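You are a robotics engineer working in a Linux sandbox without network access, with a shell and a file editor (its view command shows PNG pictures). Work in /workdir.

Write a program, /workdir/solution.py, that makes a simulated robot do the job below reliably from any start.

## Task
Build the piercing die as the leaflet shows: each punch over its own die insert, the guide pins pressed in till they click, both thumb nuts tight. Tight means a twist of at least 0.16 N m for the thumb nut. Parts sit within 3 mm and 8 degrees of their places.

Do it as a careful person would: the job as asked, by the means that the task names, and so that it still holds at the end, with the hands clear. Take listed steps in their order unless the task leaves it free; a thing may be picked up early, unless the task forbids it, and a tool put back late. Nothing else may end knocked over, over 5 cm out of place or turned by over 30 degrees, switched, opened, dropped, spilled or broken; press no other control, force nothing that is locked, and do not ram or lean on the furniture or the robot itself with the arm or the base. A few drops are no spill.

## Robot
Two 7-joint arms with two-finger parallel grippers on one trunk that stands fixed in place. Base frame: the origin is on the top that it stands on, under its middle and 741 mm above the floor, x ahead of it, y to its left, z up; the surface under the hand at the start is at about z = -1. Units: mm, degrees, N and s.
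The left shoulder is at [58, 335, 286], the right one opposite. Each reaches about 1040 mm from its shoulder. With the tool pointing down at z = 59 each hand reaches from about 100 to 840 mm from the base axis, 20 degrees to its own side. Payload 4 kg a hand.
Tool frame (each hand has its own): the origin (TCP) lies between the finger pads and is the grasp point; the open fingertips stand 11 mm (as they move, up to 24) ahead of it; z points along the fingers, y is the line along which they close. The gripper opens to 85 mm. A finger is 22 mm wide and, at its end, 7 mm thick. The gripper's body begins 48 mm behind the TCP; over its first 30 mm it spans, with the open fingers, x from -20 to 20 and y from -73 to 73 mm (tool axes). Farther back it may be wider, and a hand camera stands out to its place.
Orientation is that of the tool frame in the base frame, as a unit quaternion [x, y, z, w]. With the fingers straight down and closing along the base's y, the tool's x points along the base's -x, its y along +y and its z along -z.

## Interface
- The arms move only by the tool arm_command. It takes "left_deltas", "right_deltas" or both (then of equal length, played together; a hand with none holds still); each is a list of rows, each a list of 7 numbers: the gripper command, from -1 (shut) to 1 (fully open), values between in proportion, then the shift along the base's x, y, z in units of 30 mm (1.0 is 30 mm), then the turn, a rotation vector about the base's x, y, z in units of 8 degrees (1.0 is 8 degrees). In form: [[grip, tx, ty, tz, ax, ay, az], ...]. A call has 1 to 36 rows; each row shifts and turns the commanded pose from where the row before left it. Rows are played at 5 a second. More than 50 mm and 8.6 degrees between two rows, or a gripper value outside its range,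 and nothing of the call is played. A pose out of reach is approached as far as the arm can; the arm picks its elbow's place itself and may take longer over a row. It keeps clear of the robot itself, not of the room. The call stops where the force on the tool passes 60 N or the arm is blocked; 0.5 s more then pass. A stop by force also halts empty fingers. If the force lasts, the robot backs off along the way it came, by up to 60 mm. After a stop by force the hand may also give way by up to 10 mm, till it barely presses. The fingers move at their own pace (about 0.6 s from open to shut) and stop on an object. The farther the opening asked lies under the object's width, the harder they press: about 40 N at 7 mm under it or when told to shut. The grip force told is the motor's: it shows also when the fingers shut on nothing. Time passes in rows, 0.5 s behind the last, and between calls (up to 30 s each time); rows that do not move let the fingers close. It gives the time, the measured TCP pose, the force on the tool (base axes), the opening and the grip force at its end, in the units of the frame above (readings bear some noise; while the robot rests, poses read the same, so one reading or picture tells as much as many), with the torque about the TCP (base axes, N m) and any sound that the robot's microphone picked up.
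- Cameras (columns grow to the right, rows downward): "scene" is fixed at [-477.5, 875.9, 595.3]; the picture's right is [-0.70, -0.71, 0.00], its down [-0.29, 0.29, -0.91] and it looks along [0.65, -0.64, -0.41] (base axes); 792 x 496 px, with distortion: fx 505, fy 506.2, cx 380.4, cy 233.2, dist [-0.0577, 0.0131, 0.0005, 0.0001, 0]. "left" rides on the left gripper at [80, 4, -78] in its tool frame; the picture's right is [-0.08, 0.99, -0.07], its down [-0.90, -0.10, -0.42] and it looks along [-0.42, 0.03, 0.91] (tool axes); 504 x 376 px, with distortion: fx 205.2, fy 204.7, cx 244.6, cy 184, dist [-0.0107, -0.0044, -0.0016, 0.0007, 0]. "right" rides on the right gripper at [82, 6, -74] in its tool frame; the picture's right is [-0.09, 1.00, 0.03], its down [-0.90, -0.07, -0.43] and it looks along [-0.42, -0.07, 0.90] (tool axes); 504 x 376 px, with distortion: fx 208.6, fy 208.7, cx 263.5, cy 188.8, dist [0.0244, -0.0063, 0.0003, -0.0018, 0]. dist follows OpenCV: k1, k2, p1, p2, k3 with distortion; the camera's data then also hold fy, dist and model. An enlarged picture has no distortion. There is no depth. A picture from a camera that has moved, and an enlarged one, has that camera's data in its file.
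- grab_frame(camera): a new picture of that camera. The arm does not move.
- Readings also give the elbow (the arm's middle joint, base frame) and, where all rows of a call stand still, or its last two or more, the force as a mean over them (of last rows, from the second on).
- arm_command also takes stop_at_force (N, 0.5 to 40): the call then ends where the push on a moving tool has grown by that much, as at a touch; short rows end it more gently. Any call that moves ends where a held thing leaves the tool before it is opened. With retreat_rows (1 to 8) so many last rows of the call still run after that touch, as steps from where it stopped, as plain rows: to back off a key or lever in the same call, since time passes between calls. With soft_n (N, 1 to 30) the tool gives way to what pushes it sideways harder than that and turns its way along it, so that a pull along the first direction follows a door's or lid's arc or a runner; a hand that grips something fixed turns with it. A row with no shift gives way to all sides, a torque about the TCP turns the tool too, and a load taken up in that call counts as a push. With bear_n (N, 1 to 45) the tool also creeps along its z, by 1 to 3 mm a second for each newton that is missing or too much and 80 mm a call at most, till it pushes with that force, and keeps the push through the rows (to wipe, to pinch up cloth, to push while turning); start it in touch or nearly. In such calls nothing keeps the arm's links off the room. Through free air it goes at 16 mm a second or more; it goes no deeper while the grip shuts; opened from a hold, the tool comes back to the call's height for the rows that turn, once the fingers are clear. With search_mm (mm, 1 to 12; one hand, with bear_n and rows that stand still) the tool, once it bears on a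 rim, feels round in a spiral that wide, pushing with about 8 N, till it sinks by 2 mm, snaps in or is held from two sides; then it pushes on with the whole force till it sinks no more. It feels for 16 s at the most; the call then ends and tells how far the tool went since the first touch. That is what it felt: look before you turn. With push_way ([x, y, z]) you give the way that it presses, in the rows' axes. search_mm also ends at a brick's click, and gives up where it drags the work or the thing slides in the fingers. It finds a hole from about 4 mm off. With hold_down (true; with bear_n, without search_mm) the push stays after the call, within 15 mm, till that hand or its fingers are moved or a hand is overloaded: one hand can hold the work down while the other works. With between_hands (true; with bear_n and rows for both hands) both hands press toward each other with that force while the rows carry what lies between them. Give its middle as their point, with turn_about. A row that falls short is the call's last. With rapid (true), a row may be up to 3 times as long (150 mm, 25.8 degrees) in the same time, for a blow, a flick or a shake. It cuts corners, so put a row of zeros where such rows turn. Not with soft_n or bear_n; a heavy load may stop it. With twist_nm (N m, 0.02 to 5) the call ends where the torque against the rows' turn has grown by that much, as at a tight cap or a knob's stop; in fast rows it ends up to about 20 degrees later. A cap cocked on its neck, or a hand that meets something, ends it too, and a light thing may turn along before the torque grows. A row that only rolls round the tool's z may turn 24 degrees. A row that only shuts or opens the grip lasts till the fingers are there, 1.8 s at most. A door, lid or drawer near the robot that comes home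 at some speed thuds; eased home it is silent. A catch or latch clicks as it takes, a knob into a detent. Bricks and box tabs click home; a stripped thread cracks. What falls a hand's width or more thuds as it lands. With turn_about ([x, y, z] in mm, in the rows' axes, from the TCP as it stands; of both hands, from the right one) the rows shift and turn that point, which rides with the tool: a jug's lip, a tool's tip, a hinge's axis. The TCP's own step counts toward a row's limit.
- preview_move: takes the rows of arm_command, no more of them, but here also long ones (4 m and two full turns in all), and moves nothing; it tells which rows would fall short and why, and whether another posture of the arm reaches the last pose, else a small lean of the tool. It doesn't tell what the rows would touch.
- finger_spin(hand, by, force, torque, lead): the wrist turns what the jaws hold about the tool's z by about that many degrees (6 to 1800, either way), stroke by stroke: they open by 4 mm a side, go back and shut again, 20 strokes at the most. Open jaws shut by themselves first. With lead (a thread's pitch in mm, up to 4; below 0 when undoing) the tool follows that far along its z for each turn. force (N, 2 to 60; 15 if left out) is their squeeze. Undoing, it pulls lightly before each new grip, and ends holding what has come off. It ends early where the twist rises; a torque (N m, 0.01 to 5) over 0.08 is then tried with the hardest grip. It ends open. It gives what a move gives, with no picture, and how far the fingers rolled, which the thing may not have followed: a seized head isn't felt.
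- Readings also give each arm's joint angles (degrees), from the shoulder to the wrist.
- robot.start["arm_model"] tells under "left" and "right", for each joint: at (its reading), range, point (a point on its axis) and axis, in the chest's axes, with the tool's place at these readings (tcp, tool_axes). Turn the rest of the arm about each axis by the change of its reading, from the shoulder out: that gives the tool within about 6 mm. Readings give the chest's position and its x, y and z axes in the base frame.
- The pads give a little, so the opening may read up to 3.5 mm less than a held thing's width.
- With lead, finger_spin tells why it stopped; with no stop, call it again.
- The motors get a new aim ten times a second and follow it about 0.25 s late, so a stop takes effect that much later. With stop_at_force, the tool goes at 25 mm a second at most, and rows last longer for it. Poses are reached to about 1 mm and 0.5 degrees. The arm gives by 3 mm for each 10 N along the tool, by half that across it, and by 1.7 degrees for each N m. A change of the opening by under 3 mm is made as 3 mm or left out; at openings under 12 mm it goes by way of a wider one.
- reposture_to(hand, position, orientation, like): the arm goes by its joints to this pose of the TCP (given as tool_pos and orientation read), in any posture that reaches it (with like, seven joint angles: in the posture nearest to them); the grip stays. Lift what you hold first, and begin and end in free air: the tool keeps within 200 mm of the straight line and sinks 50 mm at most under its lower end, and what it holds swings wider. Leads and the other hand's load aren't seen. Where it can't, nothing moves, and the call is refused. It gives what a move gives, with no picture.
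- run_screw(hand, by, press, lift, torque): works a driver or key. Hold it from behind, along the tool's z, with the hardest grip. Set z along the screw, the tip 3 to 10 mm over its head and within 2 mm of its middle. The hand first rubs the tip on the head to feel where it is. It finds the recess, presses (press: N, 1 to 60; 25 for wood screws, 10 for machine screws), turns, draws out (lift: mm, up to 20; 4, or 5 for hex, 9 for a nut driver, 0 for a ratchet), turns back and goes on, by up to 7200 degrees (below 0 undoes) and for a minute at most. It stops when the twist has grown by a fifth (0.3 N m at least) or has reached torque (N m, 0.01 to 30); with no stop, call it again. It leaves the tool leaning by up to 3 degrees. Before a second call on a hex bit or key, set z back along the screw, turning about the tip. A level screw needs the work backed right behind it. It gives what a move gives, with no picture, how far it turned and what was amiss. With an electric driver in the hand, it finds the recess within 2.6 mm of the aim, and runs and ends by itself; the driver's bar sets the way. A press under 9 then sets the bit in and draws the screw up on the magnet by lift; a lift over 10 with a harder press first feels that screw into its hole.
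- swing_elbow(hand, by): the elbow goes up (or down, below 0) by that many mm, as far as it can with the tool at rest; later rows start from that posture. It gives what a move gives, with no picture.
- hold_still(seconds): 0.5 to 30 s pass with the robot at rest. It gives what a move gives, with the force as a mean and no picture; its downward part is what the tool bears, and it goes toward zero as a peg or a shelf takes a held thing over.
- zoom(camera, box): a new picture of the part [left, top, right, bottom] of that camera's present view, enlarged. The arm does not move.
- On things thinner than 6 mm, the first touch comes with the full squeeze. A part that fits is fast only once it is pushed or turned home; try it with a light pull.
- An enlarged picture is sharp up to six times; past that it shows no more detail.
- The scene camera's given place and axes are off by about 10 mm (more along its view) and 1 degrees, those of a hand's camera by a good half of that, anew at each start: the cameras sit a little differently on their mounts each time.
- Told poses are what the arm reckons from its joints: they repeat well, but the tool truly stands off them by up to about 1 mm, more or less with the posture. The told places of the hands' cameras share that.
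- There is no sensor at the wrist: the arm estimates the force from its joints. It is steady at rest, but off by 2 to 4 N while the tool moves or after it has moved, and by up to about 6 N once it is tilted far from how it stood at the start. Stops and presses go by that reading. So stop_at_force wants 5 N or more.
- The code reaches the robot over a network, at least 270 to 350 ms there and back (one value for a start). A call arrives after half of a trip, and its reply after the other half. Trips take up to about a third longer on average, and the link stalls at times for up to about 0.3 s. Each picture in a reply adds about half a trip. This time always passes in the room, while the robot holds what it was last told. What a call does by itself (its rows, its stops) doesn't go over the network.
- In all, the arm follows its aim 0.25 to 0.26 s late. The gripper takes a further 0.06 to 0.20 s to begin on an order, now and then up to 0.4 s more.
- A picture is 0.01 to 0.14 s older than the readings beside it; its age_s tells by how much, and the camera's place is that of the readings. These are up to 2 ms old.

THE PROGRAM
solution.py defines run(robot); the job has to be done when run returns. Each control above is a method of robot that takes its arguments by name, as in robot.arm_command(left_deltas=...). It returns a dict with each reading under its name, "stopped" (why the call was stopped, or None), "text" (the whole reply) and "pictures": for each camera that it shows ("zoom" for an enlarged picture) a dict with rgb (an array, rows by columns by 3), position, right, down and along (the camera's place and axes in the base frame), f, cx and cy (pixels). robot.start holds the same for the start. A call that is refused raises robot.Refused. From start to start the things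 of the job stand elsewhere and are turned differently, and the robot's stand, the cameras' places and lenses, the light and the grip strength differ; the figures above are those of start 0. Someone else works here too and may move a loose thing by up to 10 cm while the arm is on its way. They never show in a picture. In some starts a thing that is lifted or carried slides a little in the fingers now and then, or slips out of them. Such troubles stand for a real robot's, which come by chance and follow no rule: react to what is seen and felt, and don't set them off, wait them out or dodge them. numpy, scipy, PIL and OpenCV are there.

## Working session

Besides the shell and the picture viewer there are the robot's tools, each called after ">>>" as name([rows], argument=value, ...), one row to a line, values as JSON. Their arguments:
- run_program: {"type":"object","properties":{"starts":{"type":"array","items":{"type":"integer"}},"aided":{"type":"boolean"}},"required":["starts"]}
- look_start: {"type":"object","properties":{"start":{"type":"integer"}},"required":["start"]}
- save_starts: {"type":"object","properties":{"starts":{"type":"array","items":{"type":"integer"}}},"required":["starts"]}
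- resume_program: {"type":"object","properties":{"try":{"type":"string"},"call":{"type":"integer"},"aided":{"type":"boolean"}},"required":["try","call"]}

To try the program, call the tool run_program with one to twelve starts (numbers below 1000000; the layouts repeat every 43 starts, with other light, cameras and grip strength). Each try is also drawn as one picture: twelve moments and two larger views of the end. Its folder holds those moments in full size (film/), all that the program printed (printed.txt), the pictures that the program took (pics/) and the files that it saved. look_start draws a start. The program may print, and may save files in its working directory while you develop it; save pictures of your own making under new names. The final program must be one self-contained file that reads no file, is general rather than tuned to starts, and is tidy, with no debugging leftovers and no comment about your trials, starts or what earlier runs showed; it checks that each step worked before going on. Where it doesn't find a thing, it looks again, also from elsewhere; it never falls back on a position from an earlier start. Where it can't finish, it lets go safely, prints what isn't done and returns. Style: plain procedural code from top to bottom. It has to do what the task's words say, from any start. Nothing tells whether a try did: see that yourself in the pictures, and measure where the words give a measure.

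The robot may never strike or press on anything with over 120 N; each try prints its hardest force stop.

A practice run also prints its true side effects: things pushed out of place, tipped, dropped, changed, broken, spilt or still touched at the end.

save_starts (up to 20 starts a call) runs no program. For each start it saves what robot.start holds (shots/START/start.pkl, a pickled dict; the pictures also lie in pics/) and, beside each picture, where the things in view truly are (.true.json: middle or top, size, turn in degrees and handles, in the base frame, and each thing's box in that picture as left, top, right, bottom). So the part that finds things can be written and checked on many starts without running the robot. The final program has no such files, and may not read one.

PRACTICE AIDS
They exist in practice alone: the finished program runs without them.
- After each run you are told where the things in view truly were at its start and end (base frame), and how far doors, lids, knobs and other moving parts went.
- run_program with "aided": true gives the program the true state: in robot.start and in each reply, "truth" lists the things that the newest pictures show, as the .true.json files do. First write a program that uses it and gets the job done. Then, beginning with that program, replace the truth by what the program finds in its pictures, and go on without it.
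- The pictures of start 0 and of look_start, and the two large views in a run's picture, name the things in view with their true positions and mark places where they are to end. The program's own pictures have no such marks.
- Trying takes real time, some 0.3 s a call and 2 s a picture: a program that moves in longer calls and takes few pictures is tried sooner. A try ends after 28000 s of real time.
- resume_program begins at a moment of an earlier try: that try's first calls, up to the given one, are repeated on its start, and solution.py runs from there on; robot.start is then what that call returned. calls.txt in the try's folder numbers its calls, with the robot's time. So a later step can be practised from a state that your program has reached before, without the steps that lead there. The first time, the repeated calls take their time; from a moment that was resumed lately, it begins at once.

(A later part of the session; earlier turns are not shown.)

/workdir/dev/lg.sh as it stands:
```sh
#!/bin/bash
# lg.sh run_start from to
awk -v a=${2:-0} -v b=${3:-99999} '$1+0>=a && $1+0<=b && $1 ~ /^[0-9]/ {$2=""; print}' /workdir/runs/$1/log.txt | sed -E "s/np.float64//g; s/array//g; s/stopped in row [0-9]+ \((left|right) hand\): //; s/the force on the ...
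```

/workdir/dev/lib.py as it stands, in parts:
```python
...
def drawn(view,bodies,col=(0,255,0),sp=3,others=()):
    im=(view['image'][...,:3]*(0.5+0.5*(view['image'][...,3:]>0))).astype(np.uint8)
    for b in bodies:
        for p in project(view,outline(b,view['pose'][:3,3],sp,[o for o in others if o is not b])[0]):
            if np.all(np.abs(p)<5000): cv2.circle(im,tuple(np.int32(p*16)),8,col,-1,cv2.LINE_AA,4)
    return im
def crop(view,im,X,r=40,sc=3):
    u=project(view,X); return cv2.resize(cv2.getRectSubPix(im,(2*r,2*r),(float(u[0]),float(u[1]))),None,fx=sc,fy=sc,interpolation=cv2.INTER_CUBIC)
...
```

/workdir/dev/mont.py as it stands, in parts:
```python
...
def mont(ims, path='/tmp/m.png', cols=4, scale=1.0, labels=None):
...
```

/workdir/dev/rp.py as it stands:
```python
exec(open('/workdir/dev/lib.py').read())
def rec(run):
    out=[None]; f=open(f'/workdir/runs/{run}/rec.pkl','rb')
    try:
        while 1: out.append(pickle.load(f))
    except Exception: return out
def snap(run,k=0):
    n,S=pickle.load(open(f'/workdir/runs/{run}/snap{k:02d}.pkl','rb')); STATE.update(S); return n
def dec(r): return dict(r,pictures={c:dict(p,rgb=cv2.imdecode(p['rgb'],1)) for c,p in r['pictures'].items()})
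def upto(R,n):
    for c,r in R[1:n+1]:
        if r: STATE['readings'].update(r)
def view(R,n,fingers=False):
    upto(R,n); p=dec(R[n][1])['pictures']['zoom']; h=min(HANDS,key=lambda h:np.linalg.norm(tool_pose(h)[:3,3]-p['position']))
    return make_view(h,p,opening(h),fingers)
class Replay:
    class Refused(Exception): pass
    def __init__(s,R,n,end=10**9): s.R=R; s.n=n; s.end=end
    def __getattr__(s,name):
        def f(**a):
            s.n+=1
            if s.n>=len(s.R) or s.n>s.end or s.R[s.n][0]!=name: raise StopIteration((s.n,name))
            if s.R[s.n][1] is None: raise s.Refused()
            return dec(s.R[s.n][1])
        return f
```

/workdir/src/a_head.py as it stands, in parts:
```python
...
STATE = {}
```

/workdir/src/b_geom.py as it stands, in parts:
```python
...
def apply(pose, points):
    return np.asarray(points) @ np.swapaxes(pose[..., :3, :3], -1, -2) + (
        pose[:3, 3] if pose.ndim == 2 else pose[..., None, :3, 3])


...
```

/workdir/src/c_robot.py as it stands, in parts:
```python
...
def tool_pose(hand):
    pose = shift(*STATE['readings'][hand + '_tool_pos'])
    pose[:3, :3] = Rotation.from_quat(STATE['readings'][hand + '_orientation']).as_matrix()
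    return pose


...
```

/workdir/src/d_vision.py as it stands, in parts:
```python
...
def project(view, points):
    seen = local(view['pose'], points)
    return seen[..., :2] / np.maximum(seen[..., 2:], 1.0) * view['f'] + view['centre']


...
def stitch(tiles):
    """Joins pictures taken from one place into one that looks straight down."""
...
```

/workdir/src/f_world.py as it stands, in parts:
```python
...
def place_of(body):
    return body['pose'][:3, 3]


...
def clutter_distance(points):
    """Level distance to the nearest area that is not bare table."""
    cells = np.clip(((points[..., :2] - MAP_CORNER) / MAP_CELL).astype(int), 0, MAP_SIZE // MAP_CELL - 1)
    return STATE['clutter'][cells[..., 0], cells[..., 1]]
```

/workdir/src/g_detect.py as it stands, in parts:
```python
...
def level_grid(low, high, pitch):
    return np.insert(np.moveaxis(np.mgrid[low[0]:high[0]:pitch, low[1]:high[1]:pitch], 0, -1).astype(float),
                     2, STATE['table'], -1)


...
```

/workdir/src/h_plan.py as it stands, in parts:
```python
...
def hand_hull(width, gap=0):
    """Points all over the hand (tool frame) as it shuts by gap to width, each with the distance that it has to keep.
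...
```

View /tmp/m.png

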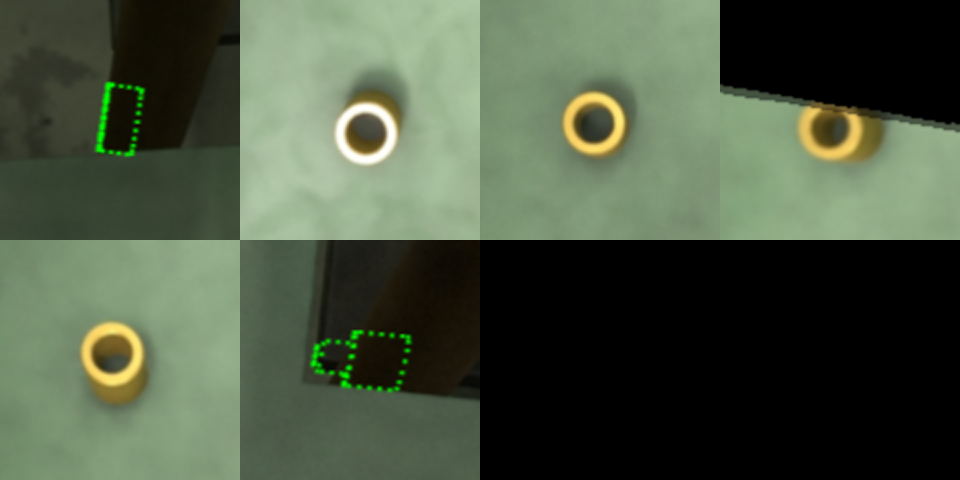

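```bash
cd /workdir && grep -E "^ 37[4-9]|^ 38[0-2]" runs/017_start3/log.txt | cut -c1-330 | head -12; cat > /tmp/a.py <<'E'
exec(open('/workdir/dev/rp.py').read())
R=rec('017_start3')
for n in range(373,383):
    c,r=R[n]
    if r: print(n,c,r['t'],r['left_tool_pos'],r['right_tool_pos'],r['left_ft_force'])
R=rec('017_start0'); snap('017_start0',3)
p=[p for p in STATE['loose'] if p['kind']=='guide pin']
ns=[n for n in range(30,146) if R[n][0]=='zoom' and R[n-1][0]!='zoom' and all(n+i<len(R) and R[n+i][0]=='zoom' for i in range(7))]
views=[stitch([view(R,n+i) for i in range(7)]) for n in ns]
X=np.array([461.7,503.9,16]); views.sort(key=lambda v:np.linalg.norm(place_of(v)-X))
mont([crop(v,drawn(v,STATE['fixtures']),X,160,1.5) for v in views[:2]],cols=2)
E
python3 /tmp/a.py
```

```text
 375  628.4    recheck <guide pin [343.0 438.9 10.7 t90.0 h155.2] m0.70/639> (v375) -> True <guide pin [342.6 438.9 12.1 t92.2 h-115.8] m0.86/129> 
 377  631.9     . arm {'stop_at_force': 8} [351.9, 451.9, 53.8] F [0.9, 0.5, 3.0] M 0.06 w 26.5 stopped in row 2 (left hand): the force on the tool changed by as much as was asked; the commanded pose now lies on the row's line, as far along as the tool got
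 378  634.4     . arm {'stop_at_force': 8} [351.0, 451.1, 30.9] F [0.6, 1.7, 0.8] M 0.09 w 26.5
 379  634.4    recheck <guide pin [342.6 438.9 12.1 t92.2 h-115.0] m0.86/129> (v375 v379) -> True <guide pin [342.8 439.8 12.9 t90.0 h157.8] m1.00/243> 
 380  636.3   < pick_up -> None  
 380  636.3  < fit_part -> False  
 380  636.3  > fit_part <guide pin [342.8 439.8 12.9 t90.0 h157.8] m1.00/243> (guide pin (39 -42 3) 0) fn
 380  636.3   > pick_up <guide pin [342.8 439.8 12.9 t90.0 h157.8] m1.00/243> fn
373 arm_command 627.0 [349.5, 452.4, 74.3] [235.3, -632.8, 329.8] [0.9, -1.8, 5.9]
374 arm_command 628.4 [349.2, 452.2, 74.5] [235.3, -632.8, 329.8] [2.2, -2.6, 4.6]Traceback (most recent call last):
  File "/tmp/a.py", line 5, in <module>
    if r: print(n,c,r['t'],r['left_tool_pos'],r['right_tool_pos'],r['left_ft_force'])
                    ~^^^^^
KeyError: 't'
```

View /tmp/m.png

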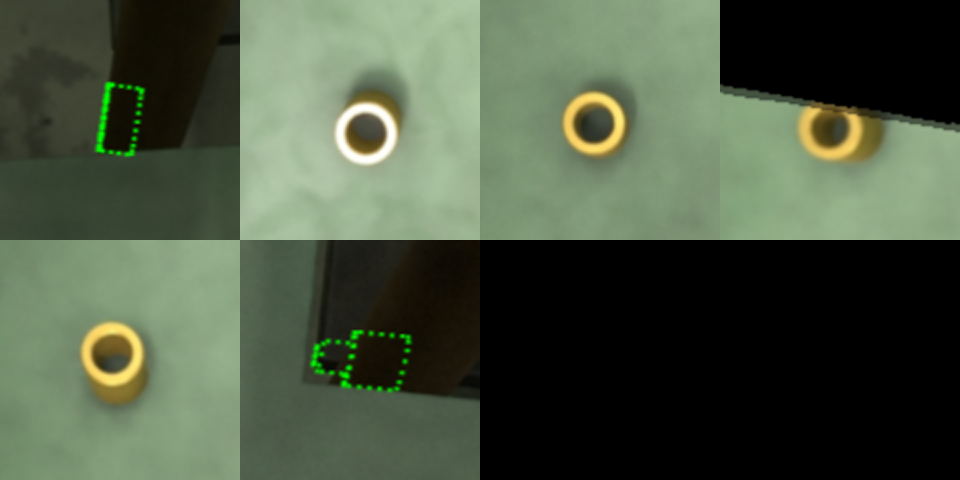

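```bash
cd /workdir && sed -i "s/    if r: print(n,c/    if r and c!='zoom': print(n,c/; s/r\['right_tool_pos'\],/r['left_joint angles'],/" /tmp/a.py && python3 /tmp/a.py; grep -E "^ 37[0-4]|^ 38[1-3]" runs/017_start3/log.txt | grep travel | cut -c1-200
```

```text
373 arm_command 627.0 [349.5, 452.4, 74.3] [-38.2, 45.1, 0.2, 101.4, -16.8, 68.7, -15.4] [0.9, -1.8, 5.9]
374 arm_command 628.4 [349.2, 452.2, 74.5] [-38.3, 45.1, 0.2, 101.5, -16.8, 68.7, -15.3] [2.2, -2.6, 4.6]
376 arm_command 630.6 [350.8, 451.2, 55.0] [-37.6, 47.8, 0.3, 101.0, -16.8, 67.1, -15.1] [1.4, -9.7, 9.1]
377 arm_command 631.9 [351.9, 451.9, 53.8] [-37.3, 47.5, 0.5, 101.2, -16.7, 66.4, -15.3] [0.9, 0.5, 3.0]
378 arm_command 634.4 [351.0, 451.1, 30.9] [-37.6, 50.5, 0.3, 101.1, -17.2, 64.1, -14.3] [0.6, 1.7, 0.8]
380 arm_command 636.3 [351.2, 451.2, 73.2] [-37.3, 45.4, 0.7, 101.0, -16.7, 69.0, -15.7] [0.4, 1.0, -0.6]
381 arm_command 639.5 [351.8, 447.1, 93.3] [-35.2, 41.2, 1.3, 102.7, -15.9, 68.8, -18.2] [2.3, 1.3, -0.5]
382 reposture_to 640.7 [352.9, 461.0, 93.1] [-38.7, 43.9, 1.0, 99.2, -16.9, 72.8, -15.5] [1.3, 1.0, -1.0]
 371  623.3     travel right [235.0 -633.1 330.0 t180.0 h-60.0] -> True  
 373  627.0    travel left [349.6 453.2 74.0 t142.0 h65.2] -> True  
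 383  641.7    travel left [352.7 461.2 70.2 t142.0 h65.2] -> False  
```

View /tmp/m.png

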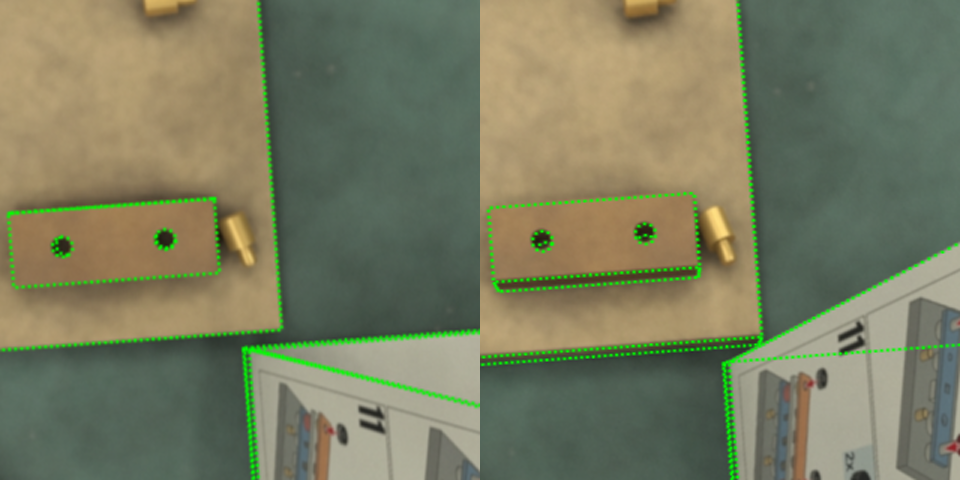

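```bash
cd /workdir && cat >> dev/rp.py <<'E'
def scans(R,a=30,b=146):
    ns=[n for n in range(a,b) if R[n][0]=='zoom' and R[n-1][0]!='zoom' and all(n+i<len(R) and R[n+i][0]=='zoom' for i in range(7))]
    return [dict(stitch([view(R,n+i) for i in range(7)]),n=n) for n in ns]
E
cat > /tmp/a.py <<'E'
exec(open('/workdir/dev/rp.py').read())
R=rec('017_start3'); snap('017_start3',4)
views=scans(R); upto(R,376); T=tool_pose('left'); H=apply(T,hand_hull(26)[:,:3]); H=H[H[:,2]<130]
X=np.array([400,560,16]); views.sort(key=lambda v:np.linalg.norm(place_of(v)-X)); ims=[]
for v in views[:2]:
    im=drawn(v,STATE['fixtures'])
    for p in project(v,H): cv2.circle(im,tuple(np.int32(p)),0,(255,0,0),-1)
    g=level_grid((100,300),(700,900),10).reshape(-1,3)
    for p in project(v,g[clutter_distance(g)==0]): cv2.circle(im,tuple(np.int32(p)),1,(0,0,255),-1)
    ims.append(crop(v,im,X,240,1.2))
mont(ims,cols=2)
E
python3 /tmp/a.py
```

```text
(no output)
```

View /tmp/m.png

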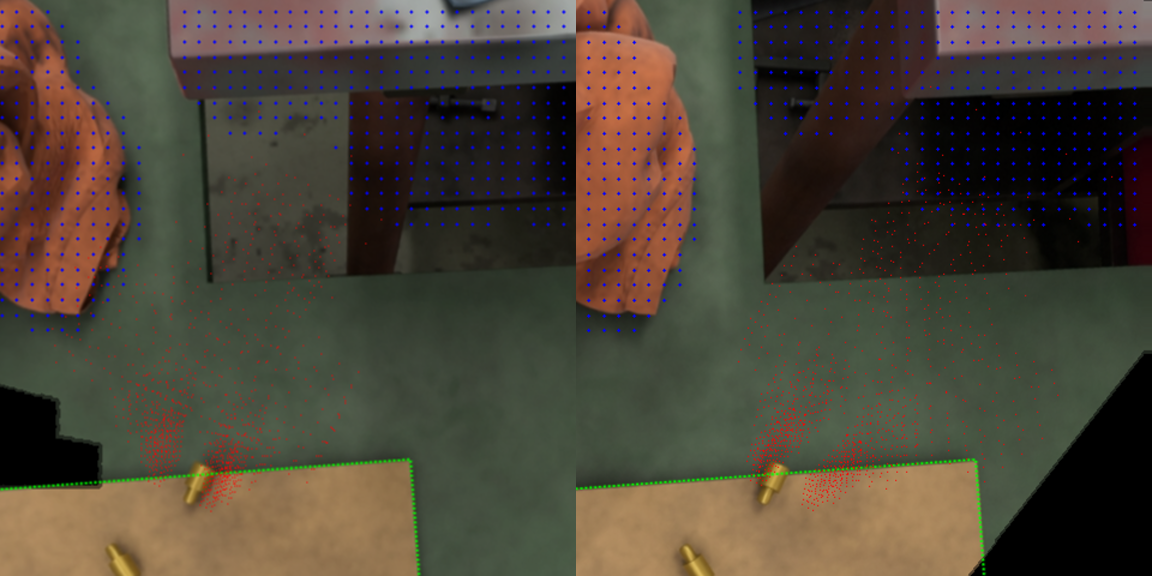

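```bash
cd /workdir && for s in 1 3 7 9 12 15 18; do W=230 dev/lg.sh 017_start$s 146 | awk '/> do_step/{on=($0~/guide pin/)} on&&/< pick_up -> <plan/{sub(/.*<plan/,""); sub(/target.*/,""); p=$0; first=1} on&&/check_grip/{g=$0; sub(/.*guide pin/,"",g)} on&&/seen_in_place/&&first{sub(/.* 0\) /,""); print "'$s'" p g, $0; first=0}' ; done | sed 's/<guide pin//'
```

```text
3 right c17.0 w14 gap12 grip[-2.0 -0.0 27.8 t142.0 h-0.0]  [-1.8 0.3 27.7 t145.5 h0.0] m0.88/87> 6.6 ->  [-38.9 -42.1 8.2 t0.6 h0.0] m0.64/124> TRUE
7 left c21.9 w14 gap12 grip[-0.7 -0.0 26.5 t128.0 h-0.0]  [-0.4 -0.1 27.0 t128.6 h-0.0] m0.95/94> 7.5 ->  [-39.0 -42.1 10.4 t0.5 h-0.0] m0.91/145> TRUE
7 left c22.8 w14 gap12 grip[-0.7 -0.0 26.5 t128.0 h-0.0]  [0.4 -0.2 26.7 t123.9 h-0.0] m0.90/61> 4.8 ->  [39.1 -42.1 8.3 t1.6 h-0.0] m1.04/127> TRUE
9 left c21.0 w14 gap12 grip[-2.3 -0.0 26.5 t128.0 h-0.0]  [-0.1 0.1 26.0 t137.4 h0.0] m1.15/63> 8.3 -> None TRUE [ 0. 17. 4.] t90
9 right c16.8 w14 gap12 grip[-2.3 -0.0 26.5 t128.0 h-0.0]  [-2.9 0.1 26.3 t127.8 h0.0] m1.12/64> 7.9 ->  [-39.1 -42.0 12.5 t0.8 h0.0] m1.06/115> TRUE [0. 0. 6.] t1
12 left c15.5 w14 gap12 grip[-2.3 -0.0 26.5 t128.0 h-0.0]  [-2.0 0.4 26.6 t127.8 h0.0] m1.00/61> 7.6 ->  [-39.1 -41.9 10.9 t1.5 h0.0] m1.04/112> TRUE
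12 right c16.0 w14 gap12 grip[-2.0 -0.0 27.8 t142.0 h-0.0]  [-1.5 -0.3 27.5 t141.9 h0.0] m0.98/99> 4.4 ->  [39.0 -42.1 8.4 t1.6 h-0.0] m0.81/127> TRUE [1. 0. 4.] t4
15 left c17.7 w14 gap12 grip[-2.3 -0.0 26.5 t128.0 h-0.0]  [-2.9 -0.1 26.4 t128.3 h0.0] m1.13/61> 8.0 ->  [-39.1 -41.9 11.9 t2.5 h0.0] m0.97/115> TRUE [0. 0. 8.] t0
15 left c22.8 w14 gap5 grip[-9.3 -0.0 26.5 t128.0 h-0.0]  [-8.8 -0.2 27.3 t128.0 h-0.0] m1.10/61> 6.4 ->  [38.8 -42.0 7.5 t1.8 h-0.0] m1.07/112> TRUE
18 right c23.2 w14 gap12 grip[-0.7 -0.0 26.5 t128.0 h-0.0]  [-0.4 0.1 27.4 t127.7 h0.0] m0.89/61> 8.0 ->  [-39.0 -42.2 12.5 t0.8 h-0.0] m0.70/151> TRUE [-1. -0. 10.] t4
18 right c19.5 w14 gap12 grip[-2.0 -0.0 27.8 t142.0 h-0.0]  [-0.8 0.1 27.9 t142.1 h-0.0] m0.96/96> 6.6 ->  [39.0 -42.1 9.8 t1.0 h-0.0] m0.94/130> TRUE
```

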